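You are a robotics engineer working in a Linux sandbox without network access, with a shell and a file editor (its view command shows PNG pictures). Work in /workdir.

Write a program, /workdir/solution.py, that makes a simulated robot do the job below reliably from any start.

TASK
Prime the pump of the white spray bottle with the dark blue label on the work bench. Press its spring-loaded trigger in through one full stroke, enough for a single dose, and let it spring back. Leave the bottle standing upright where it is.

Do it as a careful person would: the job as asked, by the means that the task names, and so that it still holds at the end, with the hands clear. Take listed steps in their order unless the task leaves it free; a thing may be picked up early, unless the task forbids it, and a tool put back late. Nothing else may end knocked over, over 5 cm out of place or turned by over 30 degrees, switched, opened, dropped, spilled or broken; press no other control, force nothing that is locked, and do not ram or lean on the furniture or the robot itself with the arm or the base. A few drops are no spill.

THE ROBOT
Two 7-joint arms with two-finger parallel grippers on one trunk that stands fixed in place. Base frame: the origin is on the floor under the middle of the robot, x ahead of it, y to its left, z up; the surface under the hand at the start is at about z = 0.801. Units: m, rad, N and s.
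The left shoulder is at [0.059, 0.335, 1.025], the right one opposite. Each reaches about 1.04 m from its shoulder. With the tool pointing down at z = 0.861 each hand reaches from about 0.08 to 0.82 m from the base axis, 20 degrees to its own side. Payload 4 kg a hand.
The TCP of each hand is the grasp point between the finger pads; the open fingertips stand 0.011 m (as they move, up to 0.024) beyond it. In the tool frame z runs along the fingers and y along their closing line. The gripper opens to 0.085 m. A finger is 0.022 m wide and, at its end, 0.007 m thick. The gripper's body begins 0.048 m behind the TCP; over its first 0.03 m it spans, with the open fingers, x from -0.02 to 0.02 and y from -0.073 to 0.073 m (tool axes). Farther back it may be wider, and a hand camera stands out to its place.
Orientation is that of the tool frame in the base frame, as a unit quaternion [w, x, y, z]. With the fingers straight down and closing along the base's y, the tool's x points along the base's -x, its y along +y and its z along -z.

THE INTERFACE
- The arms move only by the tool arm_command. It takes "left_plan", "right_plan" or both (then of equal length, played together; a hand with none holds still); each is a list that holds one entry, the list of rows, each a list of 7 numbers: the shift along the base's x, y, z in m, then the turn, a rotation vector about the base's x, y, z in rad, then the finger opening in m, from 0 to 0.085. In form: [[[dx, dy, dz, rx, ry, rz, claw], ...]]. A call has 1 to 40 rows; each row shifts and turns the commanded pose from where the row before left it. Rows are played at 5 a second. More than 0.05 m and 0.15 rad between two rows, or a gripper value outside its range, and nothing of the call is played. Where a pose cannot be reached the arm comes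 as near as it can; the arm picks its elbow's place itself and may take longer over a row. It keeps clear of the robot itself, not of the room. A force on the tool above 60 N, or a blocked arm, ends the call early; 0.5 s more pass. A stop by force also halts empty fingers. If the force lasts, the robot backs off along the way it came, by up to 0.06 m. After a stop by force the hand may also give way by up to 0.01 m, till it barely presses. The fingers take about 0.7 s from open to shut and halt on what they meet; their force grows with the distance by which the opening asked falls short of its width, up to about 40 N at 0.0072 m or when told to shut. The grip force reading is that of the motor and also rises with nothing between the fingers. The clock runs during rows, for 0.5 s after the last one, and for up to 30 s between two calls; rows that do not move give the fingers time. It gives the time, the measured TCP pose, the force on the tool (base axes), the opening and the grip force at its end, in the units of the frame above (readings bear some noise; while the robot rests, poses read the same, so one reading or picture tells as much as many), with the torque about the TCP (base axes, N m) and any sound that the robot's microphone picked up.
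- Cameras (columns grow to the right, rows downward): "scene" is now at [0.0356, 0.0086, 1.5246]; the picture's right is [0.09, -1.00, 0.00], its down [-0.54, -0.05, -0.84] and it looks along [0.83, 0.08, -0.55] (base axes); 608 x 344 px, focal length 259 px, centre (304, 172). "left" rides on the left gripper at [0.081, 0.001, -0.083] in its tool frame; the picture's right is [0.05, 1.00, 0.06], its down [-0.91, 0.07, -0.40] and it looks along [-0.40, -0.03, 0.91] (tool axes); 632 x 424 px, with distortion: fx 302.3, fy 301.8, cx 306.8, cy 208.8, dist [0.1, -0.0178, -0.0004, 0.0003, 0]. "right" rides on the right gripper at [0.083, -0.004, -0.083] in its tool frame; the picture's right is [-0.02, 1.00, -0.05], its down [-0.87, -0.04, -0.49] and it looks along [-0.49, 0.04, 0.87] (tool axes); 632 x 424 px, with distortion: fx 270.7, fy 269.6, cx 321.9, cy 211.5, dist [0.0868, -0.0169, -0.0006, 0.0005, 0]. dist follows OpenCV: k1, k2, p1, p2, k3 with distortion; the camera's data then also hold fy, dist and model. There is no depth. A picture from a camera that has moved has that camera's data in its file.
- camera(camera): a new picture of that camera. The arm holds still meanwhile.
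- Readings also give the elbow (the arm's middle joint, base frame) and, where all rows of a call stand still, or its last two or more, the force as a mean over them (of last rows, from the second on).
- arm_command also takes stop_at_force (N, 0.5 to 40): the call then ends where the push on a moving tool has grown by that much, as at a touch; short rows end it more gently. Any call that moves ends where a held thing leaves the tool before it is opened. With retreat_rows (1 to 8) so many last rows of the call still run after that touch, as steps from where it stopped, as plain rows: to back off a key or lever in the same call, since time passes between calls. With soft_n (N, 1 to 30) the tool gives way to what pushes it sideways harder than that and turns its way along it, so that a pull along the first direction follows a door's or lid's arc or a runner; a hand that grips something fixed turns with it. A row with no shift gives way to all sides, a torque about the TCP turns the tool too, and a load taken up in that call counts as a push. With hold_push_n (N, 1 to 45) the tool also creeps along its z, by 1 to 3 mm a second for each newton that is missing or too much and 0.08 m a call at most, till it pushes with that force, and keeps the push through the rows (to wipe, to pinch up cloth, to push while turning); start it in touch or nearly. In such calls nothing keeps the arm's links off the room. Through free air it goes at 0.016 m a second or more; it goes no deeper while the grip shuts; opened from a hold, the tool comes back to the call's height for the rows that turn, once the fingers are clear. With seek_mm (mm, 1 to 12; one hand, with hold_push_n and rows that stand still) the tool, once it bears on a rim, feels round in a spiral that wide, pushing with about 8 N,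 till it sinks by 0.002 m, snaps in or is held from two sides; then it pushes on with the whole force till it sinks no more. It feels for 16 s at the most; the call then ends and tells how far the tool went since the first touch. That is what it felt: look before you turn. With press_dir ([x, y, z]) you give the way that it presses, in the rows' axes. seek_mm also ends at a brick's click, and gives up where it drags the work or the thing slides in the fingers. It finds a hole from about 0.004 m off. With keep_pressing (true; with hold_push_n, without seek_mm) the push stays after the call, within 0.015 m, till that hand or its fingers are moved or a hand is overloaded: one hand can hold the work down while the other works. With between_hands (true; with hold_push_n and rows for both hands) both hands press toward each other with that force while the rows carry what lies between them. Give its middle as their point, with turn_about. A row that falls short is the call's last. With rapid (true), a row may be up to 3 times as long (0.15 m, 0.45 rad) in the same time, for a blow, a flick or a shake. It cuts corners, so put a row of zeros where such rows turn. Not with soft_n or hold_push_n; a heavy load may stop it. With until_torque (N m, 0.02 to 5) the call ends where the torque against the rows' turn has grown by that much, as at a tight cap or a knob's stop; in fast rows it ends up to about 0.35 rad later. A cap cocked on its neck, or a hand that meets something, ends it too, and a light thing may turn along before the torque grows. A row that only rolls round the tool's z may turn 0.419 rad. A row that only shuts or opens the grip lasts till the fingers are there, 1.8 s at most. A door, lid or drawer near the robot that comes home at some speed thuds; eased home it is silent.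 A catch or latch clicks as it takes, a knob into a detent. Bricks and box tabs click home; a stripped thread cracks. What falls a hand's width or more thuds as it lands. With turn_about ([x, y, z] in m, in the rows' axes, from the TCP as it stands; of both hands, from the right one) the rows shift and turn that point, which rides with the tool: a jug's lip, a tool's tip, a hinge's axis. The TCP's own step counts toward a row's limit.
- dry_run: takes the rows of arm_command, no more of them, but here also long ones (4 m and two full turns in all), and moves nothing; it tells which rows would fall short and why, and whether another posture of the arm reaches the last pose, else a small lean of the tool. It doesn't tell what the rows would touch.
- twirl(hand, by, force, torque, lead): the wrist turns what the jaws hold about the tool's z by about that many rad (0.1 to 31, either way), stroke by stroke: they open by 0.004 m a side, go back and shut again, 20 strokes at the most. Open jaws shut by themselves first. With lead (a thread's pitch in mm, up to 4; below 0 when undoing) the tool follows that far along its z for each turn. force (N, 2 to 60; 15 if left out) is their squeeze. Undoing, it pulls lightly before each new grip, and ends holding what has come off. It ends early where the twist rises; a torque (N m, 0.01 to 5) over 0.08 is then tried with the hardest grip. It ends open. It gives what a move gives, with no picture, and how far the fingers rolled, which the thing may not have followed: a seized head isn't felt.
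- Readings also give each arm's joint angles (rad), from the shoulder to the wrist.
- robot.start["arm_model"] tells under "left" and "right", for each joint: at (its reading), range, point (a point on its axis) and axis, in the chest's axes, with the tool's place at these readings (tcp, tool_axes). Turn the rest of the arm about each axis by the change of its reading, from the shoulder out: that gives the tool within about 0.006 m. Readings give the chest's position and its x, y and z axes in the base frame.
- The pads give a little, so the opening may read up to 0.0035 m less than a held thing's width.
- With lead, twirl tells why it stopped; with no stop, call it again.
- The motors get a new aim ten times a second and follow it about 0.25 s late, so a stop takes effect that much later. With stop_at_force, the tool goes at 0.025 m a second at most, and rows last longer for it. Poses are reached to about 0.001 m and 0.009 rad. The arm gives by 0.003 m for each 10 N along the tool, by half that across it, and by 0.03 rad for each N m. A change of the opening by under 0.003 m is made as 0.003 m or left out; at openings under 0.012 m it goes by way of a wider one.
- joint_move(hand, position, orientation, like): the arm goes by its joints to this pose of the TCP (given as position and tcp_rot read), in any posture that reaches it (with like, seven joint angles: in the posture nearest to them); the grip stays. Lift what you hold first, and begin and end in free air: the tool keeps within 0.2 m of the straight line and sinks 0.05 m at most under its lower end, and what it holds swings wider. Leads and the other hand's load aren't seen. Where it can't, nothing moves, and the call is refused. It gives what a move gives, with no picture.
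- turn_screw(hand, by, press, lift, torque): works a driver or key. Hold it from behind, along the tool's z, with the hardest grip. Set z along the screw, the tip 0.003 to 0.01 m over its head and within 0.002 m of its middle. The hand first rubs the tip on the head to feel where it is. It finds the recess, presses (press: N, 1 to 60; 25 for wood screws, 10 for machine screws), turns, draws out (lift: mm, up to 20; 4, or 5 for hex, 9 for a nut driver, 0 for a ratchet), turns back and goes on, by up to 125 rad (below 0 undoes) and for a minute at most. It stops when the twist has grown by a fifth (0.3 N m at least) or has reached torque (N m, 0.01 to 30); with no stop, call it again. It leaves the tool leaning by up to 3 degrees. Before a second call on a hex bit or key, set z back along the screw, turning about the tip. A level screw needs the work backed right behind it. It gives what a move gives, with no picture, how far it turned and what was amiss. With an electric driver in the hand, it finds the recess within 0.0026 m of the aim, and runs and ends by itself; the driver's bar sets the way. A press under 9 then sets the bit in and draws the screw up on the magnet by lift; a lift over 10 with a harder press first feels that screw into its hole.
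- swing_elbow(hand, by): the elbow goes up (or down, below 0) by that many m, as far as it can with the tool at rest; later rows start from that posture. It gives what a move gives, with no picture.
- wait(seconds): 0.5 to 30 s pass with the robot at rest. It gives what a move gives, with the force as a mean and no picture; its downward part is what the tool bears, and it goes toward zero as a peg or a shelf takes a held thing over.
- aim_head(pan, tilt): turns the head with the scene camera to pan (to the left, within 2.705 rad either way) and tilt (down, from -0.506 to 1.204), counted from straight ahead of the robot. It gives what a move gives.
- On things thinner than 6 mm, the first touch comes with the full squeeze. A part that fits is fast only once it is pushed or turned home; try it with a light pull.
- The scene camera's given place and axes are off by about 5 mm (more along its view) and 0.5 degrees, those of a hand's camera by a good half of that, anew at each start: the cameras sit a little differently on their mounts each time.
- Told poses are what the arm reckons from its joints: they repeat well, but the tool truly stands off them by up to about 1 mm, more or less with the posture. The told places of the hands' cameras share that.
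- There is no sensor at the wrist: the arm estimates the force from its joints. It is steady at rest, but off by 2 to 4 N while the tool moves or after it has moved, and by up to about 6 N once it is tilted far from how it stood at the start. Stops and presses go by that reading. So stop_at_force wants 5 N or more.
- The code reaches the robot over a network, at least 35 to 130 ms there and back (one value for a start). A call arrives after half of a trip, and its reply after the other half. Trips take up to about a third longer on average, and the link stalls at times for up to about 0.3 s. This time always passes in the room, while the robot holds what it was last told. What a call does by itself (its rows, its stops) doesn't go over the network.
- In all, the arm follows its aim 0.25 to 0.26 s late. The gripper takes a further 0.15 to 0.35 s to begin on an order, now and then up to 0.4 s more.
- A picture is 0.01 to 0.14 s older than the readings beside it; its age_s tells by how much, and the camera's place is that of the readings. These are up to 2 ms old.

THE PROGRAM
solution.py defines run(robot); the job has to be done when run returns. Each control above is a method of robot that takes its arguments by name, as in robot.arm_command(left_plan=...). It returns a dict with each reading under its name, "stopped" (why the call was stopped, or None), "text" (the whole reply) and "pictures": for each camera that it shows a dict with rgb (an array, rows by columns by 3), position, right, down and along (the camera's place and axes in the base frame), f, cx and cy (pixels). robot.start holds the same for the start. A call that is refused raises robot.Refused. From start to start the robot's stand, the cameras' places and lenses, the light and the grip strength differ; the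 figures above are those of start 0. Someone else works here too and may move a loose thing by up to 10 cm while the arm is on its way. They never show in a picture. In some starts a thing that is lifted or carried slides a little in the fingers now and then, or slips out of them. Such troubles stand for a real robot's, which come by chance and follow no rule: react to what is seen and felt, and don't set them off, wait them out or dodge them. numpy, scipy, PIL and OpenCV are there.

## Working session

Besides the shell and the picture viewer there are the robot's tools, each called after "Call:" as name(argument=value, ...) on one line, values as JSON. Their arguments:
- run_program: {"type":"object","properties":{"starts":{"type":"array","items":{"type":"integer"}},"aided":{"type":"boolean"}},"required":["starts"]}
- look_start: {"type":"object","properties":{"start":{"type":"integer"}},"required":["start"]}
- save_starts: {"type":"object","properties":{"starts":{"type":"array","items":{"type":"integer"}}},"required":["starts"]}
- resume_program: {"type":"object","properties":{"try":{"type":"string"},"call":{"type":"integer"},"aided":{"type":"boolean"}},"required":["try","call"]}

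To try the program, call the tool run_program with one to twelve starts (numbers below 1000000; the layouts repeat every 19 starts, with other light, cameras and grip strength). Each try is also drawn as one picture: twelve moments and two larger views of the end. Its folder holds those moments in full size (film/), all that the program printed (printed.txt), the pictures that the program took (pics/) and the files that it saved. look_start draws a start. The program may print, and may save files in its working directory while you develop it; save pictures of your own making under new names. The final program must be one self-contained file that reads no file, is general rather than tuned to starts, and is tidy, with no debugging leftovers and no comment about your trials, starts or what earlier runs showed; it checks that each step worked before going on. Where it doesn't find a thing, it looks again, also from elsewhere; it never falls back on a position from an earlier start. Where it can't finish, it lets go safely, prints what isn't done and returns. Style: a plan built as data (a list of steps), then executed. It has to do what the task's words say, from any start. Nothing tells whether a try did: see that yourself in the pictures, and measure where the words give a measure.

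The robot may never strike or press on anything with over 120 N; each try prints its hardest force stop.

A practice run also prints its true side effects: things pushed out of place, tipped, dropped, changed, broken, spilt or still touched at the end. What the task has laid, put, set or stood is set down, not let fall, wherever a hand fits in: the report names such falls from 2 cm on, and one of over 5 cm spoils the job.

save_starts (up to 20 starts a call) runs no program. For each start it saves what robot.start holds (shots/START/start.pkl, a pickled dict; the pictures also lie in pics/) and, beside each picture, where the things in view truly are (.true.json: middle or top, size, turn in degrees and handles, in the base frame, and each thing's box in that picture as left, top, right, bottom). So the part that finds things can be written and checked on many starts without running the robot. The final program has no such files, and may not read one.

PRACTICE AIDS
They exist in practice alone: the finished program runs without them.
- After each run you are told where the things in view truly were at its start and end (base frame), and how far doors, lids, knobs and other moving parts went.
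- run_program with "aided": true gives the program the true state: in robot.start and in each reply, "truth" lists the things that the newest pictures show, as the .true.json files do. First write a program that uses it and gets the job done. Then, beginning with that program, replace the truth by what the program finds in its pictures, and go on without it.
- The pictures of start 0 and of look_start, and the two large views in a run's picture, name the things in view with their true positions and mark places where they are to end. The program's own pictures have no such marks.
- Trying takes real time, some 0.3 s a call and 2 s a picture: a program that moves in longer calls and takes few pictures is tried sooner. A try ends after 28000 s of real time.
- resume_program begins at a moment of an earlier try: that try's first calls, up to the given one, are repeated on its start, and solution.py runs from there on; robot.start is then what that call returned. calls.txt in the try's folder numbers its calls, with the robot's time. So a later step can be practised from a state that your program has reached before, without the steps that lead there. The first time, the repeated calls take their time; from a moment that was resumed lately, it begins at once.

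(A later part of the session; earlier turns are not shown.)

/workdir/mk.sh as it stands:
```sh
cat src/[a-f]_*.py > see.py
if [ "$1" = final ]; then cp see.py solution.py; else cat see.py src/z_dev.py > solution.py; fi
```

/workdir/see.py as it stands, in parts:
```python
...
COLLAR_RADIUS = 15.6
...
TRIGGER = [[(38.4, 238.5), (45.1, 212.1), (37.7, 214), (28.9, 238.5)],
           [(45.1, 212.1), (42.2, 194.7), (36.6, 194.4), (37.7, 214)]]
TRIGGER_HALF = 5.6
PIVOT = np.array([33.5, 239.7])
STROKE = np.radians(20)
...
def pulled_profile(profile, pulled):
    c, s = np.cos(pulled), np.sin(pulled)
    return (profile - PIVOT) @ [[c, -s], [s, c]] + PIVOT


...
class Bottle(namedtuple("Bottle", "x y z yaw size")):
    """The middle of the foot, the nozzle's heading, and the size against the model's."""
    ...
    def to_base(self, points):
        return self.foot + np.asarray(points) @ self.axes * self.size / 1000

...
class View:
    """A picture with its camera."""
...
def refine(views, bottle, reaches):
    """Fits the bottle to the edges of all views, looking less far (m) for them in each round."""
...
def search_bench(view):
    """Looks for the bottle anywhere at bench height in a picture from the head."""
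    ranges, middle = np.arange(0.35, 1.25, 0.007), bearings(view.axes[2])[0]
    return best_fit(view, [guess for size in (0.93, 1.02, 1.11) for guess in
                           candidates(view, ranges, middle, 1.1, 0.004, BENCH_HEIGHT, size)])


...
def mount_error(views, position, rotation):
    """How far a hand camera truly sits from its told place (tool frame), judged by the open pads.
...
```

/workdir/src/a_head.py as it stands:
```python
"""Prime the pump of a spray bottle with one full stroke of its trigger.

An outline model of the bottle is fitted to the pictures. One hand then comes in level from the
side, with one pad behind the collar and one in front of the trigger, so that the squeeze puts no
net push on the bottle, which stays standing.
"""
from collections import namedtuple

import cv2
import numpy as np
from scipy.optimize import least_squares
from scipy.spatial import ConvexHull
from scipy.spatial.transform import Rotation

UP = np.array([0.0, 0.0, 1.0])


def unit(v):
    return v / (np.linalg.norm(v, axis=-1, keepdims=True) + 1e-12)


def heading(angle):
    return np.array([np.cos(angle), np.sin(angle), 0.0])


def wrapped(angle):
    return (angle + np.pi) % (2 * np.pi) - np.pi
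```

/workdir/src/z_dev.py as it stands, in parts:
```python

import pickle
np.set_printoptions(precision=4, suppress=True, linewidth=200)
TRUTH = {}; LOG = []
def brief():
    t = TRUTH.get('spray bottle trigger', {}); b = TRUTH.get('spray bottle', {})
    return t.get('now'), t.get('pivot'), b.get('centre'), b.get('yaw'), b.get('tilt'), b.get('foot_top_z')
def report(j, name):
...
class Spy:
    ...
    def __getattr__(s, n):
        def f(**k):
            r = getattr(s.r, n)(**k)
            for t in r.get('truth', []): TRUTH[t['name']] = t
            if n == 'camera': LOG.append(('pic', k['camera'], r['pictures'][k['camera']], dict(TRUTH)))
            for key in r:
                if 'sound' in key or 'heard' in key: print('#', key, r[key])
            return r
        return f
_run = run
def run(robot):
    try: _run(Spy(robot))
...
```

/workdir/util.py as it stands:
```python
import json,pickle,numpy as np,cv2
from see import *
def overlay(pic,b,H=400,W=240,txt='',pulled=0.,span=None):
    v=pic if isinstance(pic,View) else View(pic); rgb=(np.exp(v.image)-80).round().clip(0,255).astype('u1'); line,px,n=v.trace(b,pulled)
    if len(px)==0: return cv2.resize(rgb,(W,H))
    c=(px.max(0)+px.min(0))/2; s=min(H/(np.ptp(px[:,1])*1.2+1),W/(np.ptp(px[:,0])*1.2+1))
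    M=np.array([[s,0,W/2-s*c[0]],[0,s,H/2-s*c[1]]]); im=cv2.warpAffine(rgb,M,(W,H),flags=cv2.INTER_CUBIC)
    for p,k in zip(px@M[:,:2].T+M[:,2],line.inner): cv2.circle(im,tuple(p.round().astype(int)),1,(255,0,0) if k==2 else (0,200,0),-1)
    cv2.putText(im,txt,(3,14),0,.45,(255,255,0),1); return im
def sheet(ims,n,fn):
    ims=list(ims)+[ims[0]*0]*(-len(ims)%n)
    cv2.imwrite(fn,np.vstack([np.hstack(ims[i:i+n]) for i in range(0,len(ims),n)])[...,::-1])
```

View /workdir/v/a.png

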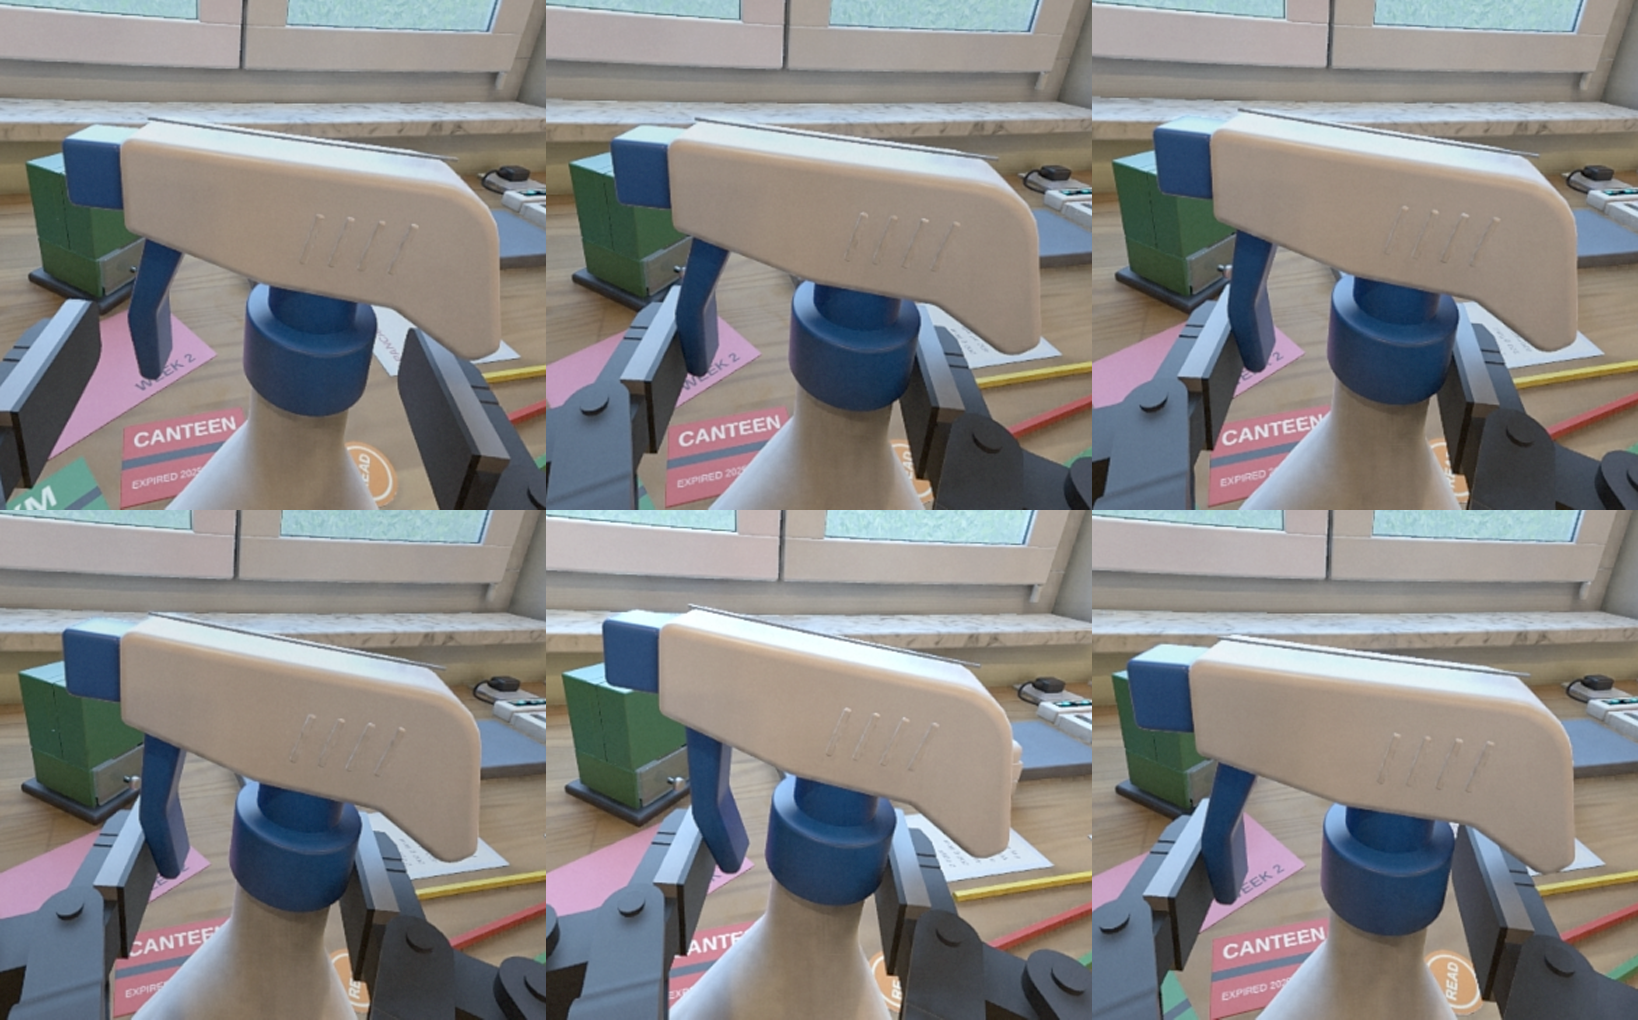

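```bash
cd /workdir; cat > src/e_arm.py <<'E'
# ---------------------------------------------------------------------------------------------
# Choosing the hand and the way in.

OPEN = 0.085
PAD_HALF = 0.011
GRIP_HEIGHT = 208.5          # of the pads' upper edge on the model: on the collar, under the tail
LOW_GRIP_HEIGHT = 202.0      # more leverage, for a stiff trigger
STROKE_ROLL = np.radians(3.5)    # the trigger dips as it swings, and the hand rolls with it
CLEAR_HEIGHT = 1.2           # a tool at this height passes over the bottle
# Stations of the hand: how far behind and above the grip.
FAR, AROUND = (0.22, 0.03), (0.0, 0.0)
WAY_IN = [(0.145, 0.012), (0.085, 0.0), (0.042, 0.0), AROUND]
# Rough joint angles for a level hand with its camera on top.
LEVEL_POSTURES = [(0.0, 1.0, -0.4, 1.8, 0.3, -1.1, 0.2), (0.0, 1.0, 0.4, 1.8, -0.3, -1.1, -0.2),
                  (-0.4, 1.3, -0.7, 1.0, -1.2, -0.8, 1.9), (-0.4, 1.3, -0.9, 1.0, 1.0, 0.8, 0.0)]


class Arm:
    """An arm's kinematics."""

    def __init__(self, start, hand):
        model = start["arm_model"][hand]
        chest, axes = np.array(start["chest position"]), np.array(start["chest axes"])
        self.zero = np.array(model["at"])
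        self.limits = np.array(model["range"]).T + [[0.3, 0.15, 0.3, 0.3, 0.3, 0.15, 0.3],
                                                    [-0.3, -0.15, -0.3, -0.15, -0.3, -0.15, -0.3]]
        self.points = chest + np.array(model["point"] + [model["tcp"]]) @ axes
        self.axes = unit(np.array(model["axis"]) @ axes)
        self.tool = (np.array(model["tool_axes"]) @ axes).T

    def pose(self, joints):
        """The joints' places followed by the TCP's, the joints' axes, and the tool's rotation."""
        turns = Rotation.from_rotvec(self.axes * (joints - self.zero)[:, None]).as_matrix()
        total, points, axes = np.eye(3), [self.points[0]], []
        for turn, axis, link in zip(turns, self.axes, np.diff(self.points, axis=0)):
            total = total @ turn
            axes.append(total @ axis)
            points.append(points[-1] + total @ link)
        return np.array(points), np.array(axes), total @ self.tool

    def solve(self, position, rotation, joints, turn_weight=0.3):
        """Joint angles for a tool pose, near the given ones and well inside their ranges.

        Also tells whether they reach it, with the elbow above the tool.
        """
        joints = np.array(joints, float)
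        for _ in range(40):
            points, axes, tool = self.pose(joints)
            error = np.r_[position - points[-1], turn_weight * turn_between(tool, rotation)]
            if np.linalg.norm(error) < 3e-4:
                return joints, points[3, 2] > position[2] + 0.02
            slope = np.c_[np.cross(axes, points[-1] - points[:-1]), turn_weight * axes]
            step = slope @ np.linalg.solve(slope.T @ slope + 3e-4 * np.eye(6), error)
            joints = np.clip(joints + step / max(1, abs(step).max() / 0.3), *self.limits)
        return joints, False

    def lifted(self, joints):
        """The nearest posture with the TCP straight above, at the clear height or higher."""
        points, _, tool = self.pose(joints)
        x, y, z = points[-1]
        return self.solve(np.array([x, y, max(z, CLEAR_HEIGHT)]), tool, joints, turn_weight=0)[0]


class Grip(namedtuple("Grip", "hand side skew height")):
    """A level pinch from the bottle's left (side 1) or right (-1), turned off square by skew."""

    def rotation(self, bottle):
        along = heading(bottle.yaw + self.skew - self.side * np.pi / 2)
        return np.c_[UP, np.cross(along, UP), along]

    def width(self, bottle, pulled):
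        """The span from the back of the collar to the pad's spot on the trigger."""
        knee, tip = TRIGGER[1][:2]
        spot = np.interp(self.height, (tip[1], knee[1]), (tip[0], knee[0])), self.height
        front = pulled_profile(spot, pulled)[0] * np.cos(self.skew) + TRIGGER_HALF * abs(np.sin(self.skew))
        return (COLLAR_RADIUS + front) * bottle.size / 1000

    def position(self, bottle, station):
        behind, above = station
        along = self.rotation(bottle)[:, 2]
        collar, trigger = bottle.to_base([(0, 0, self.height), (PIVOT[0], 0, self.height)])
        across = self.width(bottle, 0) / 2 - COLLAR_RADIUS * bottle.size / 1000
        depth = (trigger - collar) @ along / 2 - 0.002
        return (collar + across * heading(bottle.yaw + self.skew) + (depth - behind) * along
                + (above - PAD_HALF) * UP)

    def stroke_pose(self, bottle, opening):
        """The tool pose that leaves the bottle in its place with the fingers at this opening."""
        rest, full = self.width(bottle, 0), self.width(bottle, STROKE)
        opening = np.clip(opening, full, rest)
        roll = Rotation.from_rotvec(bottle.axes[1] * STROKE_ROLL * (rest - opening) / (rest - full))
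        closing = heading(bottle.yaw + self.skew)
        back_pad = self.position(bottle, AROUND) - closing * rest / 2 + PAD_HALF * UP
        return (back_pad + roll.apply(closing * opening / 2 - PAD_HALF * UP),
                roll.as_matrix() @ self.rotation(bottle))

    def posture(self, arm, bottle, joints):
        """Joint angles at the far station from which the arm gets straight to the grip; or None."""
        rotation, way = self.rotation(bottle), []
        for position in np.linspace(self.position(bottle, FAR), self.position(bottle, AROUND), 6):
            joints, reached = arm.solve(position, rotation, joints)
            if not reached:
                return None
            way.append(joints)
        return way[0] if abs(np.diff(way, axis=0)).max() < 0.35 else None


def grips(arms, bottle, height):
    """All ways to pinch the bottle, the squarest and handiest first."""
    def awkwardness(grip):
        outward = unit((bottle.foot - arms[grip.hand].points[1]) * [1, 1, 0])
        return abs(grip.skew) + 0.3 * np.arccos(outward @ grip.rotation(bottle)[:, 2])

    return sorted((Grip(hand, side, skew, height) for hand in arms for side in (1, -1)
                   for skew in np.radians(np.arange(-44, 45, 4))), key=awkwardness)


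def like_postures(joints):
    """The level postures, with the shoulder either way round, the nearest to these joints first."""
    postures = np.array(LEVEL_POSTURES)
    flipped = wrapped(postures * [1, -1, 1, 1, 1, 1, 1] + [np.pi - 0.5, 0, np.pi, 0, 0, 0, 0])
    return sorted([*postures, *flipped], key=lambda posture: np.linalg.norm((posture - joints)[:4]))


E
python3 - <<'E'
s=open('/workdir/src/a_head.py').read()
s+='''def turn_between(first, second):
    return Rotation.from_matrix(second @ first.T).as_rotvec()


'''
open('/workdir/src/a_head.py','w').write(s)
E
cat > src/f_job.py <<'E'
# ---------------------------------------------------------------------------------------------
# The job.

PARKED = {"left": (0.38, 0.48, CLEAR_HEIGHT), "right": (0.38, -0.48, CLEAR_HEIGHT)}
HEAD_AIMS = [(0.0, 0.6), (0.6, 0.6), (-0.6, 0.6), (0.3, 0.95), (-0.3, 0.3)]
TOP_PARTS = ["collar", "head", "nozzle", "trigger"]
GOOD_MATCH, FAIR_MATCH = 0.52, 0.42
FINGER_STEP = 0.0032
ATTEMPTS = 6


class Failure(Exception):
    """A step did not work."""


class Job:
    def __init__(self, robot):
        self.robot, self.state = robot, robot.start
        self.arms = {hand: Arm(robot.start, hand) for hand in PARKED}
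        self.mounts = {}
        self.views = []
        self.bottle = self.grip = None
        self.grip_height = GRIP_HEIGHT
        self.holding = self.pressed = False

    # Moving.

    def call(self, control, **arguments):
        self.state = getattr(self.robot, control)(**arguments)
        if self.state["stopped"]:
            raise Failure(self.state["stopped"])

    def tool(self, hand):
        rotation = Rotation.from_quat(np.roll(self.state[hand + "_tcp_rot"], -1))
        return np.array(self.state[hand + "_position"]), rotation.as_matrix()

    def joints(self, hand):
        return np.array(self.state[hand + "_joint angles"])

    def opening(self):
        return self.state[self.grip.hand + "_gripper_width"]

    def play(self, hand, rows):
        for first in range(0, len(rows), 40):
            self.call("arm_command", **{hand + "_plan": [np.array(rows[first:first + 40]).tolist()]})

    def move(self, hand, position, rotation, pace=0.03):
        """A straight move with the hand open; tells whether it got there."""
        here, turned = self.tool(hand)
        shift, turn = position - here, turn_between(turned, rotation)
        count = int(max(np.linalg.norm(shift) / pace, np.linalg.norm(turn) / 0.08)) + 1
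        self.play(hand, [[*shift / count, *turn / count, OPEN]] * count + [[0] * 6 + [OPEN]])
        here, turned = self.tool(hand)
        return np.linalg.norm(position - here) < 0.003 and np.linalg.norm(turn_between(turned, rotation)) < 0.04

    def take_posture(self, hand, joints):
        points, _, rotation = self.arms[hand].pose(joints)
        self.call("joint_move", hand=hand, position=points[-1].tolist(), like=joints.tolist(),
                  orientation=np.roll(Rotation.from_matrix(rotation).as_quat(), 1).tolist())

    def swing_over(self, hand, goal):
        """Goes by the joints to above a posture, in short legs that stay above the bottle."""
        now = self.joints(hand)
        for joints in np.linspace(now, goal, int(abs(goal - now)[:6].max() / 1.0) + 2):
            joints = self.arms[hand].lifted(joints)
            if abs(joints - self.joints(hand)).max() > 0.02:
                self.take_posture(hand, joints)

    def park(self, hand):
        if np.linalg.norm(self.tool(hand)[0] - PARKED[hand]) > 0.05:
            self.swing_over(hand, np.array(self.robot.start[hand + "_joint angles"]))
            self.move(hand, np.array(PARKED[hand]), self.tool(hand)[1])

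    def go(self, station):
        grip, bottle = self.grip, self.bottle
        if not self.move(grip.hand, grip.position(bottle, station), grip.rotation(bottle), 0.015):
            raise Failure("the hand did not get to its place")

    def set_fingers(self, opening):
        self.play(self.grip.hand, [[0] * 6 + [opening]] * 2)

    def follow_trigger(self, goal):
        """Takes the fingers to an opening while the hand keeps the pad at the collar in place."""
        hand = self.grip.hand
        for _ in range(4):
            count = max(int(abs(goal - self.opening()) / FINGER_STEP), 1)
            openings = np.linspace(self.opening(), goal, count + 1)
            poses = [self.tool(hand)] + [self.grip.stroke_pose(self.bottle, w) for w in openings]
            # The fingers answer about a row late, so they are told a row ahead.
            rows = [[*(after[0] - before[0]), *turn_between(before[1], after[1]), opening]
                    for before, after, opening in zip(poses, poses[1:], [*openings[1:], goal])]
            try:
                return self.play(hand, rows)
            except Failure as stop:
                if "left the tool" not in str(stop):
                    raise
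        self.set_fingers(goal)

    # Looking.

    def picture(self, camera):
        return View(self.robot.camera(camera=camera)["pictures"][camera])

    def look(self):
        """A view from the working hand, corrected for how its camera sits."""
        hand = self.grip.hand
        view = self.picture(hand)
        position, rotation = self.tool(hand)
        if hand not in self.mounts:
            shift, match = mount_error([View(self.robot.start["pictures"][hand]), view], position, rotation)
            if match > GOOD_MATCH:
                self.mounts[hand] = shift
        view.eye += rotation @ self.mounts.get(hand, np.zeros(3))
        return view

    def sightings(self):
        """Searches for the bottle from one viewpoint after another."""
        if self.grip:
            yield search_near(self.look(), self.bottle)
        yield search_bench(self.picture("scene"))
        self.grip = None
        for hand in PARKED:
            self.park(hand)
        for pan, tilt in HEAD_AIMS:
            self.call("aim_head", pan=pan, tilt=tilt)
            self.call("wait", seconds=0.5)
            yield search_bench(self.picture("scene"))

    # The steps.

    def find_bottle(self):
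        seen = []
        for bottle, match in self.sightings():
            seen.append((match, bottle))
            if match > GOOD_MATCH:
                break
        match, bottle = max(seen)
        if match < FAIR_MATCH:
            raise Failure("no picture shows it")
        self.bottle, self.grip = bottle, None

    def come_beside(self):
        for grip in grips(self.arms, self.bottle, self.grip_height):
            for like in like_postures(self.joints(grip.hand)):
                joints = grip.posture(self.arms[grip.hand], self.bottle, like)
                if joints is None:
                    continue
                try:
                    self.park("left" if grip.hand == "right" else "right")
                    self.swing_over(grip.hand, joints)
                    self.take_posture(grip.hand, joints)
                except self.robot.Refused:
                    continue
                self.grip = grip
                return self.go(FAR)
        raise Failure("neither hand reaches the trigger")

    def take_aim(self):
        """Places the bottle by the hand's own camera, and squares the grip as far as the arm allows."""
        self.views = [self.look()]
        bottle, match = search_near(self.views[0], self.bottle)
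        if match < GOOD_MATCH:
            raise Failure("the hand's camera does not show the bottle")
        hand = self.grip.hand
        for grip in grips(self.arms, bottle, self.grip_height):
            if (grip.hand == hand and grip.rotation(bottle)[:, 2] @ self.tool(hand)[1][:, 2] > 0.85
                    and grip.posture(self.arms[hand], bottle, self.joints(hand)) is not None):
                self.bottle, self.grip = bottle, grip
                return
        raise Failure("the bottle is out of reach from this posture")

    def close_in(self, station):
        """Goes to a station and adds its view to the fit, which holds only if the bottle stayed."""
        self.go(station)
        self.views = self.views[-2:] + [self.look()]
        bottle = refine(self.views, self.bottle, (0.012, 0.008, 0.005, 0.003, 0.002, 0.0015))
        if min(view.match(bottle, TOP_PARTS) for view in self.views[-2:]) < FAIR_MATCH:
            raise Failure("the bottle is no longer where it was seen")
        self.bottle = bottle

    def press(self):
        rest, full = (self.grip.width(self.bottle, pulled) for pulled in (0, STROKE))
        self.go(AROUND)
        self.holding = True
        self.follow_trigger(rest + 0.005)
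        self.set_fingers(rest + 0.0015)
        self.set_fingers(rest - 0.002)
        self.follow_trigger(full - 0.004)
        if self.state[self.grip.hand + "_grip_force"] < 3:
            raise Failure("the pad has missed the trigger")
        self.pressed = self.opening() < full + 0.0015
        self.set_fingers(full - 0.0095)
        self.pressed |= self.opening() < full + 0.0015
        if not self.pressed:
            self.grip_height = LOW_GRIP_HEIGHT
            raise Failure("the trigger did not go all the way in")

    def release(self):
        self.follow_trigger(self.grip.width(self.bottle, 0) + 0.007)
        self.set_fingers(OPEN)
        if self.opening() < OPEN - 0.004:
            raise Failure("the fingers did not open")
        self.holding = False

    def withdraw(self):
        """Draws the hand straight back to the far station's distance."""
        position, rotation = self.tool(self.grip.hand)
        along = rotation[:, 2]
        back = (position - self.grip.position(self.bottle, FAR)) @ along
        if back > 0.01 and not self.move(self.grip.hand, position - back * along, rotation, 0.015):
            raise Failure("the hand did not get all the way back")

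    def inspect(self):
        view = self.look()
        bottle, match = search_near(view, self.bottle)
        if match < FAIR_MATCH:
            raise Failure("the bottle is not seen standing in its place")
        pulled = max(np.linspace(0, STROKE, 6), key=lambda angle: view.match(bottle, ["trigger"], angle))
        if pulled > STROKE / 4:
            raise Failure("the trigger has not sprung back")

    def let_go(self):
        try:
            if self.holding:
                self.release()
            if self.grip:
                self.withdraw()
        except (Failure, self.robot.Refused) as trouble:
            print(f"Could not clear the hand: {trouble}.")


PLAN = [
    ("find the bottle", Job.find_bottle),
    ("bring a hand beside the bottle", Job.come_beside),
    ("take aim", Job.take_aim),
    *(("close in on the trigger", Job.close_in, station) for station in WAY_IN),
    ("press the trigger", Job.press),
    ("release the trigger", Job.release),
    ("draw the hand back", Job.withdraw),
    ("confirm the result", Job.inspect),
]


def run(robot):
    """Works through the plan; starts it over after a trouble, but never gives a second dose."""
    job = Job(robot)
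    for _ in range(ATTEMPTS):
        for name, step, *arguments in PLAN:
            try:
                step(job, *arguments)
            except (Failure, robot.Refused) as trouble:
                print(f"Could not {name}: {trouble}.")
                job.let_go()
                break
        else:
            print("Done: the trigger went through one stroke and sprang back, and the bottle stands.")
            return
        if job.pressed:
            break
    print(f"Not done: {name}; the trigger was {'' if job.pressed else 'not '}pressed through its stroke.")
E
python3 - <<'E'
s=open('/workdir/src/z_dev.py').read()
s=s.replace("_run = run\n",'''def _wrap(f):
    def g(j, *a):
        f(j, *a); report(j, f.__name__)
    return g
PLAN = [(n, _wrap(f), *a) for n, f, *a in PLAN]
PEEK = True
def _w2(f):
    def g(j, w):
        f(j, w); h = j.grip.hand; rest = j.grip.width(j.bottle, 0); full = j.grip.width(j.bottle, STROKE)
        peek = PEEK and w < full
        if peek: j.look()
        print(f"  {f.__name__} asked {w*1e3:.1f} got {j.opening()*1e3:.1f} (rest {rest*1e3:.1f} full {full*1e3:.1f}) F={j.state[h+'_grip_force']} {j.state[h+'_force']}", brief() if peek else '')
    return g
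Job.set_fingers = _w2(Job.set_fingers); Job.follow_trigger = _w2(Job.follow_trigger)
def _w3(f):
    def g(*a):
        r = f(*a); print(' ', f.__name__, np.array(r[0]), round(r[1], 2)); return r
    return g
search_near = _w3(search_near); search_bench = _w3(search_bench); mount_error = _w3(mount_error)
_run = run
''').replace("            r = getattr(s.r, n)(**k)\n","""            try: r = getattr(s.r, n)(**k)
            except s.Refused as e: print('REFUSED', n, e); raise
            if r['stopped']: print('STOPPED', r['stopped'])
""").replace("import pickle\n","""import pickle, builtins
def print(*a):
    with open('dev.txt', 'a') as f: builtins.print(*a, file=f)
    if str(a[0]).startswith(('Could', 'Done', 'Not', 'REF', 'STOP')): builtins.print(*a)
""")
open('/workdir/src/z_dev.py','w').write(s)
E
sh mk.sh
cat > t5.py <<'E'
from util import *
import time
np.set_printoptions(precision=1,suppress=True,linewidth=200)
L=[(.865,-.093,20),(.893,-.034,5),(.85,-.079,34),(.617,.52,63),(.832,.045,90),(.911,-.068,67),(.863,.04,101),(.794,-.108,1),(.857,-.043,40),(.8,.07,46),(.803,-.015,18),(.854,.061,30),(.838,.075,15),(.822,.074,93),(.872,.051,8),(.85,-.097,-9),(.82,.05,40),(.855,.032,41),(.875,-.089,88)]
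def plan(d,b):
    arms={h:Arm(d,h) for h in('left','right')}
    for g in grips(arms,b,GRIP_HEIGHT):
        q=np.array(d[g.hand+'_joint angles'])
        for like in like_postures(q):
            w=g.posture(arms[g.hand],b,like)
            if w is not None: return g,q,w,arms[g.hand]
if __name__=='__main__':
 for i,(x,y,a) in enumerate(L):
    d=pickle.load(open(f'shots/{i}/start.pkl','rb')); b=Bottle(x,y,.8,np.radians(a),1.03); t=time.time()
    g,q,w,A=plan(d,b); t=time.time()-t
    K=[A.lifted(k) for k in np.linspace(q,w,int(abs(w-q)[:6].max())+2)]
    T=np.array([A.pose(k)[0][-1] for k0,k1 in zip(K,K[1:]) for k in np.linspace(k0,k1,10)])
    print(i,a,g.hand,g.side,round(np.degrees(g.skew)),q,w,len(K),T[:,2].min().round(2),np.linalg.norm(T-b.to_base(260*UP),axis=1).min().round(2),round(t,1))
E
python3 t5.py
```

```text
0 20 left 1 0 [-0.2  0.5 -0.7  1.4  0.3  1.4  2.6] [-0.3  1.2 -0.4  1.   1.8 -1.2 -1. ] 4 1.2 0.26 0.0
1 5 left 1 20 [-0.5  0.4 -1.3  1.5  0.4  1.5  2.4] [-0.4  1.2 -0.4  1.1  1.7 -1.1 -1. ] 4 1.2 0.25 0.5
2 34 left 1 0 [ 0.1  0.4 -0.6  1.5  0.2  1.4  2.4] [-0.4  1.  -0.5  1.6  1.3 -1.  -0.4] 4 1.19 0.24 0.0
3 63 left 1 0 [-0.1  0.2  0.6  1.4 -0.1  1.6 -2.5] [-1.2  0.8  0.3  1.8  1.7 -1.9 -0.4] 5 1.18 0.25 0.0
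4 90 left 1 0 [-0.2  0.2 -0.7  1.5  0.1  1.5  2.7] [ 0.4  0.8 -0.6  2.1 -0.8 -1.7  0.5] 5 1.19 0.24 0.0
5 67 left 1 0 [ 0.2  0.3 -0.5  1.3  0.1  1.6  2.5] [ 0.1  0.8 -0.4  2.  -0.  -1.2  0.3] 4 1.19 0.24 0.0
6 101 right 1 0 [-0.4  0.3 -1.   1.4  0.2  1.5  2.5] [ 0.4  0.8 -0.5  2.  -0.6 -1.5  0.5] 5 1.19 0.25 0.0
7 1 left 1 8 [ 0.1  0.3 -0.5  1.4  0.1  1.5  2.6] [-0.3  1.2 -0.4  0.8  1.9 -1.4 -1.1] 4 1.19 0.26 0.2
8 40 left 1 0 [-0.2  0.5 -0.7  1.4  0.3  1.4  2.6] [-0.4  0.9 -0.5  1.8  1.1 -1.  -0.3] 4 1.19 0.25 0.0
9 46 left 1 0 [ 2.2 -0.4  1.4  1.6  0.4  1.6  2.4] [ 2.1 -1.1  2.   2.1  1.2 -0.6  0.2] 4 1.19 0.25 0.0
10 18 left 1 0 [ 0.   0.4 -0.7  1.5  0.2  1.4  2.4] [-0.5  1.1 -0.4  1.2  1.8 -1.3 -0.9] 4 1.2 0.24 0.0
11 30 left 1 0 [-0.1  0.2 -0.6  1.5  0.1  1.4  2.6] [-0.6  1.  -0.4  1.3  1.7 -1.2 -0.8] 4 1.2 0.25 0.0
12 15 left 1 0 [-0.8  0.6 -1.4  1.4  0.5  1.6  2.5] [-0.6  1.5 -1.2  0.6 -0.4  1.4  1.7] 2 1.2 0.26 0.0
13 93 left 1 0 [-0.7  0.6 -1.3  1.4  0.6  1.6  2.6] [ 1.4  0.9  0.8  2.2 -0.9 -0.9 -0.2] 4 1.12 0.19 0.0
14 8 left 1 12 [-0.5  0.5 -1.1  1.6  0.5  1.3  2.5] [-0.4  1.3 -0.4  0.8  1.9 -1.4 -1.2] 4 1.2 0.26 0.3
15 -9 right -1 -8 [-0.8  0.6 -1.6  1.4  0.6  1.7  2.5] [-0.6  1.5 -1.2  0.5 -0.4  1.4  1.7] 3 1.19 0.25 0.2
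16 40 left 1 0 [ 0.1  0.2 -0.4  1.4  0.1  1.5  2.7] [-0.6  0.9 -0.4  1.8  1.3 -1.1 -0.4] 4 1.19 0.24 0.0
17 41 left 1 0 [-0.4  0.4 -1.1  1.5  0.3  1.4  2.4] [-0.5  0.9 -0.4  1.8  1.3 -1.1 -0.4] 4 1.19 0.24 0.0
18 88 right 1 0 [-0.4  0.5 -1.1  1.4  0.5  1.5  2.5] [ 1.4  1.   0.9  2.1 -0.8 -0.8 -0.3] 4 1.13 0.21 0.0
```

Call:
run_program(starts=[0,11], aided=true)

```text
start 0: the program ran to its end; ended at 50 s after 32 calls; force stops 0; side effects: none; picture: runs/007_start0/film.png
truly, at the start (base frame, m): blunt pencil middle [0.703, -0.334, 0.804], turned -126.0 degrees
truly, at the end (base frame, m): spray bottle trigger middle [0.889, -0.079, 1.012], turned to -0.0 degrees (shut 0.0, open 20.0); spray bottle middle [0.856, -0.09, 0.927], turned -162.0 degrees; expired card middle [1.064, 0.02, 0.801], turned -143.0 degrees; expired card middle [0.997, -0.09, 0.801], turned -112.0 degrees; expired card middle [0.947, -0.175, 0.801], turned -140.0 degrees; badge picture middle [0.839, -0.22, 0.801], turned -81.0 degrees; badge picture middle [0.902, -0.221, 0.801], turned -91.0 degrees; rechargeable cell middle [0.478, -0.574, 0.808], turned -48.0 degrees; alkaline cell middle [0.451, -0.598, 0.808], turned -48.0 degrees; expired card middle [1.162, 0.082, 0.801], turned -105.0 degrees; rechargeable cell middle [0.505, -0.55, 0.808], turned -48.0 degrees; alkaline cell middle [0.424, -0.622, 0.808], turned -48.0 degrees; rechargeable cell middle [0.532, -0.527, 0.808], turned -48.0 degrees; cell test key middle [0.528, -0.652, 0.824], slid to -0.0 (shut 0.0, open 0.003)
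truly, parts that move: cell test key slides from 0 (shut) to 3 (open) mm: -0 at the start, -0 to -0 on the way, -0 at the end; spray bottle trigger turns from 0 (shut) to 20 (open) degrees: -0 at the start, -0 to 20 on the way, -0 at the end
REFUSED joint_move it found no way there; nothing moved
Done: the trigger went through one stroke and sprang back, and the bottle stands.

start 11: the program ran to its end; ended at 53 s after 32 calls; force stops 0; side effects: none; picture: runs/007_start11/film.png
truly, at the start (base frame, m): 
truly, at the end (base frame, m): spray bottle trigger middle [0.875, 0.082, 1.023], turned to -0.0 degrees (shut 0.0, open 20.0); spray bottle middle [0.844, 0.065, 0.937], turned -151.0 degrees; expired card middle [0.985, 0.14, 0.809], turned -70.0 degrees; expired card middle [0.953, 0.044, 0.809], turned -80.0 degrees; badge picture middle [0.88, -0.046, 0.809], turned -139.0 degrees; expired card middle [1.067, 0.156, 0.809], turned -120.0 degrees; ink pad middle [0.362, -0.58, 0.814], turned -128.0 degrees; alkaline cell middle [0.528, -0.53, 0.815], turned -38.0 degrees; paid stamp middle [0.294, -0.667, 0.847], turned -128.0 degrees; alkaline cell middle [0.55, -0.502, 0.815], turned -38.0 degrees; badge picture middle [0.857, -0.103, 0.809], turned -139.0 degrees; expired card middle [1.13, 0.239, 0.809], turned -134.0 degrees; rechargeable cell middle [0.573, -0.474, 0.815], turned -38.0 degrees; blunt pencil middle [0.756, -0.128, 0.812], turned -144.0 degrees; rechargeable cell middle [0.595, -0.445, 0.815], turned -38.0 degrees; mobile phone middle [0.513, -0.648, 0.813], turned -122.0 degrees
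truly, parts that move: spray bottle trigger turns from 0 (shut) to 20 (open) degrees: -0 at the start, -0 to 20 on the way, -0 at the end
REFUSED joint_move it found no way there; nothing moved
Done: the trigger went through one stroke and sprang back, and the bottle stands.
```

```bash
cd /workdir; cat runs/007*/dev.txt
```

```text
  search_bench [ 0.8653 -0.0929  0.8005  0.3417  0.9782] 0.63
#find_bottle t=0.0 b=[ 0.8653 -0.0929  0.8005] 19.6 0.978 m=[]
REFUSED joint_move it found no way there; nothing moved
#come_beside t=25.8 b=[ 0.8653 -0.0929  0.8005] 19.6 0.978 m=[] left 1 4 q=[-0.   1.1  0.2  1.2  1.2 -1.5 -0.9]
  mount_error [ 0.0017  0.0013 -0.0021] 0.7
  search_near [ 0.8541 -0.0909  0.7996  0.3448  0.9726] 0.78
#take_aim t=25.8 b=[ 0.8541 -0.0909  0.7996] 19.8 0.973 m=[0.75] err=[ 0.8 -0.9 -0.2] 0.4 left 1 0 q=[-0.   1.1  0.2  1.2  1.2 -1.5 -0.9]
#close_in t=28.9 b=[ 0.8538 -0.0901  0.8005] 19.8 0.971 m=[0.75, 0.81] err=[ 0.4 -0.1  0.2] 0.5 left 1 0 q=[ 0.1  1.2  0.2  1.   1.2 -1.4 -1. ]
#close_in t=30.7 b=[ 0.854  -0.0907  0.7997] 19.8 0.974 m=[0.74, 0.81, 0.84] err=[ 0.7 -0.7  0.2] 0.5 left 1 0 q=[ 0.1  1.3  0.2  0.8  1.2 -1.3 -1. ]
#close_in t=32.4 b=[ 0.8536 -0.0897  0.8014] 19.5 0.967 m=[0.81, 0.83, 0.74] err=[0.2 0.1 0.2] 0.1 left 1 0 q=[ 0.2  1.3  0.2  0.7  1.2 -1.2 -1.1]
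#close_in t=34.0 b=[ 0.8536 -0.0898  0.8016] 18.8 0.965 m=[0.82, 0.75, 0.78] err=[ 0.2 -0.4  0. ] -0.5 left 1 0 q=[ 0.2  1.4  0.2  0.5  1.2 -1.1 -1.2]
  follow_trigger asked 63.0 got 63.6 (rest 58.0 full 47.1) F=0.1 [3.5, -3.4, -0.2] 
  set_fingers asked 59.5 got 59.5 (rest 58.0 full 47.1) F=0.1 [3.4, -3.3, -0.2] 
  set_fingers asked 56.0 got 55.6 (rest 58.0 full 47.1) F=8.1 [2.2, -2.9, -0.6] 
# heard click
  follow_trigger asked 43.1 got 46.8 (rest 58.0 full 47.1) F=21.4 [3.0, -1.6, 1.3] (20.0, [0.886, -0.082, 1.034], [0.857, -0.09, 0.928], -162.0, 1, [0.8, 1.055])
  set_fingers asked 37.6 got 46.8 (rest 58.0 full 47.1) F=39.0 [2.7, -1.9, 1.4] (20.0, [0.886, -0.082, 1.034], [0.857, -0.09, 0.927], -162.0, 1, [0.8, 1.055])
#press t=42.8 b=[ 0.8536 -0.0898  0.8016] 18.8 0.965 m=[0.82, 0.75, 0.78] err=[-1.8  2.6 -1. ] 0.2 left 1 0 q=[ 0.2  1.4  0.2  0.5  1.2 -1.1 -1.3]
  follow_trigger asked 65.0 got 65.3 (rest 58.0 full 47.1) F=0.0 [1.4, -1.8, 1.2] 
  set_fingers asked 85.0 got 85.2 (rest 58.0 full 47.1) F=0.0 [1.4, -1.8, 1.2] 
#release t=46.2 b=[ 0.8536 -0.0898  0.8016] 18.8 0.965 m=[0.82, 0.75, 0.78] err=[-0.8  0.6  0. ] 0.7 left 1 0 q=[ 0.2  1.4  0.2  0.5  1.2 -1.1 -1.2]
#withdraw t=50.0 b=[ 0.8536 -0.0898  0.8016] 18.8 0.965 m=[0.82, 0.75, 0.78] err=[-0.8  0.6  0. ] 0.7 left 1 0 q=[-0.   1.2  0.2  1.   1.3 -1.5 -0.9]
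  search_near [ 0.854  -0.0915  0.7995  0.3327  0.9734] 0.76
#inspect t=50.0 b=[ 0.8536 -0.0898  0.8016] 18.8 0.965 m=[0.82, 0.75, 0.78] err=[-0.8  0.6  0. ] 0.7 left 1 0 q=[-0.   1.2  0.2  1.   1.3 -1.5 -0.9]
Done: the trigger went through one stroke and sprang back, and the bottle stands.
  search_bench [0.8547 0.0612 0.801  0.5173 1.0013] 0.6
#find_bottle t=0.0 b=[0.8547 0.0612 0.801 ] 29.6 1.001 m=[]
REFUSED joint_move it found no way there; nothing moved
#come_beside t=26.9 b=[0.8547 0.0612 0.801 ] 29.6 1.001 m=[] left 1 0 q=[-0.2  1.   0.3  1.3  1.3 -1.6 -0.8]
  mount_error [0.0033 0.0023 0.0003] 0.72
  search_near [0.8458 0.0593 0.8015 0.5289 1.0094] 0.78
#take_aim t=26.9 b=[0.8458 0.0593 0.8015] 30.3 1.009 m=[0.77] err=[ 4.  -5.6 -1.6] 0.4 left 1 0 q=[-0.2  1.   0.3  1.3  1.3 -1.6 -0.8]
#close_in t=30.2 b=[0.8432 0.0644 0.8073] 30.4 0.991 m=[0.77, 0.78] err=[ 0.8 -0.8 -0.2] 0.5 left 1 0 q=[-0.1  1.   0.3  1.3  1.2 -1.5 -0.8]
#close_in t=32.0 b=[0.8434 0.0637 0.8065] 30.3 0.993 m=[0.77, 0.79, 0.82] err=[ 1.1 -1.5 -0.5] 0.4 left 1 0 q=[-0.   1.1  0.2  1.2  1.2 -1.4 -0.8]
#close_in t=33.8 b=[0.8436 0.0633 0.8057] 30.4 0.995 m=[0.78, 0.82, 0.78] err=[ 1.4 -1.9 -0.7] 0.5 left 1 0 q=[ 0.   1.1  0.2  1.2  1.1 -1.4 -0.9]
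#close_in t=35.5 b=[0.8429 0.0642 0.8074] 29.7 0.989 m=[0.82, 0.76, 0.78] err=[ 0.7 -1.4 -0.5] -0.2 left 1 0 q=[ 0.1  1.2  0.2  1.1  1.1 -1.3 -0.9]
  follow_trigger asked 64.4 got 64.7 (rest 59.4 full 48.2) F=0.0 [4.8, -1.5, -0.4] 
  set_fingers asked 60.9 got 60.7 (rest 59.4 full 48.2) F=0.2 [4.8, -1.5, -0.4] 
  set_fingers asked 57.4 got 59.7 (rest 59.4 full 48.2) F=3.4 [4.2, -1.0, -0.9] 
# heard click
  follow_trigger asked 44.2 got 46.9 (rest 59.4 full 48.2) F=20.6 [3.5, -3.8, -0.3] (20.0, [0.873, 0.08, 1.045], [0.846, 0.066, 0.937], -151.0, 0, [0.808, 1.066])
  set_fingers asked 38.7 got 46.9 (rest 59.4 full 48.2) F=20.8 [3.3, -4.0, -0.4] (20.0, [0.873, 0.08, 1.045], [0.846, 0.066, 0.937], -151.0, 0, [0.808, 1.066])
#press t=45.2 b=[0.8429 0.0642 0.8074] 29.7 0.989 m=[0.82, 0.76, 0.78] err=[-1.3  0.6 -0.5] 0.3 left 1 0 q=[ 0.1  1.2  0.2  1.1  1.1 -1.3 -1. ]
  follow_trigger asked 66.4 got 66.7 (rest 59.4 full 48.2) F=0.1 [4.6, -2.7, -0.4] 
  set_fingers asked 85.0 got 84.8 (rest 59.4 full 48.2) F=0.1 [4.6, -2.7, -0.3] 
#release t=49.5 b=[0.8429 0.0642 0.8074] 29.7 0.989 m=[0.82, 0.76, 0.78] err=[-0.3  0.6 -0.5] 0.3 left 1 0 q=[ 0.1  1.2  0.2  1.   1.1 -1.3 -0.9]
#withdraw t=53.3 b=[0.8429 0.0642 0.8074] 29.7 0.989 m=[0.82, 0.76, 0.78] err=[-0.3  0.6 -0.5] 0.3 left 1 0 q=[-0.2  1.1  0.3  1.4  1.3 -1.7 -0.8]
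  search_near [0.8466 0.0575 0.8016 0.523  1.0115] 0.77
#inspect t=53.3 b=[0.8429 0.0642 0.8074] 29.7 0.989 m=[0.82, 0.76, 0.78] err=[-0.3  0.6 -0.5] 0.3 left 1 0 q=[-0.2  1.1  0.3  1.4  1.3 -1.7 -0.8]
Done: the trigger went through one stroke and sprang back, and the bottle stands.
```

```bash
cd /workdir; head -14 runs/007_start0/calls.txt | cut -c1-260; head -12 runs/007_start11/calls.txt | cut -c1-160; python3 - <<'E'
from t5 import *
np.set_printoptions(precision=2)
for i in (0,11):
    x,y,a=L[i]; d=pickle.load(open(f'shots/{i}/start.pkl','rb')); b=Bottle(x,y,.8,np.radians(a),1.0)
    g,q,w,A=plan(d,b)
    for k in np.linspace(q,w,int(abs(w-q)[:6].max())+2):
        k=A.lifted(k); print(k,A.pose(k)[0][-1],A.pose(k)[0][3])
E
```

```text
1 0.1 s camera
2 5.0 s joint_move
3 9.2 s arm_command
4 10.7 s joint_move
5 14.7 s joint_move
6 18.7 s joint_move
7 21.2 s joint_move
8 23.6 s joint_move
9 24.8 s joint_move
10 25.8 s arm_command
11 25.8 s camera
12 28.9 s arm_command
13 29.0 s camera
14 30.7 s arm_command
1 0.1 s camera
2 4.8 s joint_move
3 9.8 s arm_command
4 11.2 s joint_move
5 15.2 s joint_move
6 19.3 s joint_move
7 22.0 s joint_move
8 24.7 s joint_move
9 25.9 s joint_move
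10 26.9 s arm_command
11 27.0 s camera
12 30.2 s arm_command
[-0.22  0.2  -0.79  1.26  0.34  1.44  2.57] [0.51 0.2  1.2 ] [0.14 0.35 1.44]
[-0.24  0.55 -0.67  1.21  0.82  0.52  1.39] [0.82 0.23 1.2 ] [0.27 0.39 1.39]
[-0.26  0.87 -0.56  1.09  1.29 -0.34  0.21] [0.93 0.19 1.2 ] [0.37 0.42 1.3 ]
[-0.31  1.03 -0.51  0.94  1.72 -1.19 -0.98] [0.8  0.12 1.2 ] [0.4  0.45 1.24]
[-0.16  0.   -0.64  1.41  0.15  1.47  2.62] [0.42 0.19 1.2 ] [0.06 0.34 1.45]
[-0.28  0.35 -0.57  1.42  0.66  0.53  1.49] [0.74 0.28 1.2 ] [0.19 0.38 1.42]
[-0.43  0.68 -0.49  1.36  1.16 -0.37  0.36] [0.87 0.3  1.2 ] [0.29 0.44 1.35]
[-0.58  0.89 -0.48  1.26  1.62 -1.27 -0.77] [0.76 0.26 1.2 ] [0.33 0.51 1.29]
```

```bash
cd /workdir; python3 - <<'E'
s=open('/workdir/src/z_dev.py').read()
s=s.replace("print('REFUSED', n, e)","print('REFUSED', n, e, np.round(k.get('like', 0), 2))").replace("            if r['stopped']:","            if n == 'joint_move': print('  jm', np.round(k['like'], 2), np.round(r[k['hand'] + '_joint angles'], 2), np.round(k['position'], 2), r['time'])\n            if r['stopped']:")
open('/workdir/src/z_dev.py','w').write(s)
E
sh mk.sh; echo "PLAN=PLAN[:2]" >> solution.py
```

```text
(no output)
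```

Call:
run_program(starts=[11], aided=true)

```text
start 11: the program ran to its end; ended at 27 s after 11 calls; force stops 0; side effects: none; picture: runs/008_start11/film.png
truly, at the start (base frame, m): 
truly, at the end (base frame, m): spray bottle middle [0.844, 0.066, 0.937], turned -150.0 degrees; expired card middle [0.985, 0.14, 0.809], turned -70.0 degrees; expired card middle [0.953, 0.044, 0.809], turned -80.0 degrees; expired card middle [1.067, 0.156, 0.809], turned -120.0 degrees; badge picture middle [0.88, -0.046, 0.809], turned -139.0 degrees; ink pad middle [0.362, -0.58, 0.814], turned -128.0 degrees; alkaline cell middle [0.528, -0.53, 0.815], turned -38.0 degrees; paid stamp middle [0.294, -0.667, 0.847], turned -128.0 degrees; alkaline cell middle [0.55, -0.502, 0.815], turned -38.0 degrees; rechargeable cell middle [0.573, -0.474, 0.815], turned -38.0 degrees; expired card middle [1.13, 0.239, 0.809], turned -134.0 degrees; badge picture middle [0.857, -0.103, 0.809], turned -139.0 degrees; rechargeable cell middle [0.595, -0.445, 0.815], turned -38.0 degrees; mobile phone middle [0.513, -0.648, 0.813], turned -122.0 degrees; blunt pencil middle [0.756, -0.128, 0.812], turned -144.0 degrees
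REFUSED joint_move it found no way there; nothing moved [-0.58  0.89 -0.48  1.24  1.63 -1.27 -0.79]
Done: the trigger went through one stroke and sprang back, and the bottle stands.
```

```bash
cd /workdir; cat runs/008*/dev.txt
```

```text
  search_bench [0.8547 0.0612 0.801  0.5173 1.0013] 0.6
#find_bottle t=0.0 b=[0.8547 0.0612 0.801 ] 29.6 1.001 m=[]
  jm [ 0.1   0.22 -0.55  1.16  0.17  1.65  2.52] [ 0.1   0.22 -0.55  1.16  0.18  1.65  2.51] [ 0.44 -0.13  1.2 ] 4.7
  jm [-0.16  0.   -0.64  1.41  0.15  1.47  2.62] [-0.14  0.   -0.63  1.4   0.15  1.48  2.62] [0.42 0.19 1.2 ] 11.0
  jm [-0.28  0.35 -0.57  1.42  0.66  0.53  1.48] [-0.28  0.35 -0.55  1.42  0.63  0.52  1.51] [0.75 0.28 1.2 ] 15.1
  jm [-0.43  0.68 -0.49  1.35  1.17 -0.37  0.35] [-0.42  0.68 -0.48  1.35  1.15 -0.37  0.36] [0.87 0.3  1.2 ] 19.2
REFUSED joint_move it found no way there; nothing moved [-0.58  0.89 -0.48  1.24  1.63 -1.27 -0.79]
  jm [-0.31  0.78 -0.09  1.29  1.18 -1.02 -0.23] [-0.31  0.78 -0.1   1.3   1.18 -1.02 -0.23] [0.85 0.28 1.2 ] 21.9
  jm [-0.2   0.85  0.29  1.26  1.18 -1.67 -0.83] [-0.22  0.85  0.26  1.26  1.2  -1.65 -0.82] [0.76 0.26 1.2 ] 24.5
  jm [-0.18  1.02  0.33  1.35  1.26 -1.65 -0.83] [-0.2   1.02  0.3   1.35  1.27 -1.63 -0.82] [0.76 0.26 1.03] 25.9
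#come_beside t=26.9 b=[0.8547 0.0612 0.801 ] 29.6 1.001 m=[] left 1 0 q=[-0.2  1.   0.3  1.3  1.3 -1.6 -0.8]
Done: the trigger went through one stroke and sprang back, and the bottle stands.
```

```bash
cd /workdir; cp see.py solution.py; cat >> solution.py <<'E'
def run(robot):
    import pickle
    st=robot.start
    j=Job(robot)
    a=np.array([-0.43,0.68,-0.49,1.35,1.17,-0.37,0.35]); b=np.array([-0.58,0.89,-0.48,1.24,1.63,-1.27,-0.79])
    j.park('right'); j.swing_over('left',a)
    def t(q,n):
        try: j.take_posture('left',q); print(n,'ok',abs(j.joints('left')-q).max().round(2)); return True
        except robot.Refused as e: print(n,'refused'); return False
    rng=np.random.default_rng(0)
    for k in range(8):
        if t(b+rng.normal(size=7)*(0 if k<2 else .02 if k<5 else .1),k): t(a,'back')
    t((a+b)/2,'half'); t(b,'end')
E
```

```text
(no output)
```

Call:
run_program(starts=[11], aided=true)

```text
start 11: the program ran to its end; ended at 36 s after 17 calls; force stops 0; side effects: none; picture: runs/009_start11/film.png
truly, at the start (base frame, m): 
truly, at the end (base frame, m): spray bottle middle [0.844, 0.066, 0.937], turned -150.0 degrees; ink pad middle [0.362, -0.58, 0.814], turned -128.0 degrees; alkaline cell middle [0.528, -0.53, 0.815], turned -38.0 degrees; paid stamp middle [0.294, -0.667, 0.847], turned -128.0 degrees; alkaline cell middle [0.55, -0.502, 0.815], turned -38.0 degrees; rechargeable cell middle [0.573, -0.474, 0.815], turned -38.0 degrees; rechargeable cell middle [0.595, -0.445, 0.815], turned -38.0 degrees; mobile phone middle [0.513, -0.648, 0.813], turned -122.0 degrees
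0 refused
1 refused
2 refused
3 refused
4 refused
5 ok 0.01
back ok 0.03
6 ok 0.0
back ok 0.02
7 refused
half ok 0.01
end ok 0.01
```

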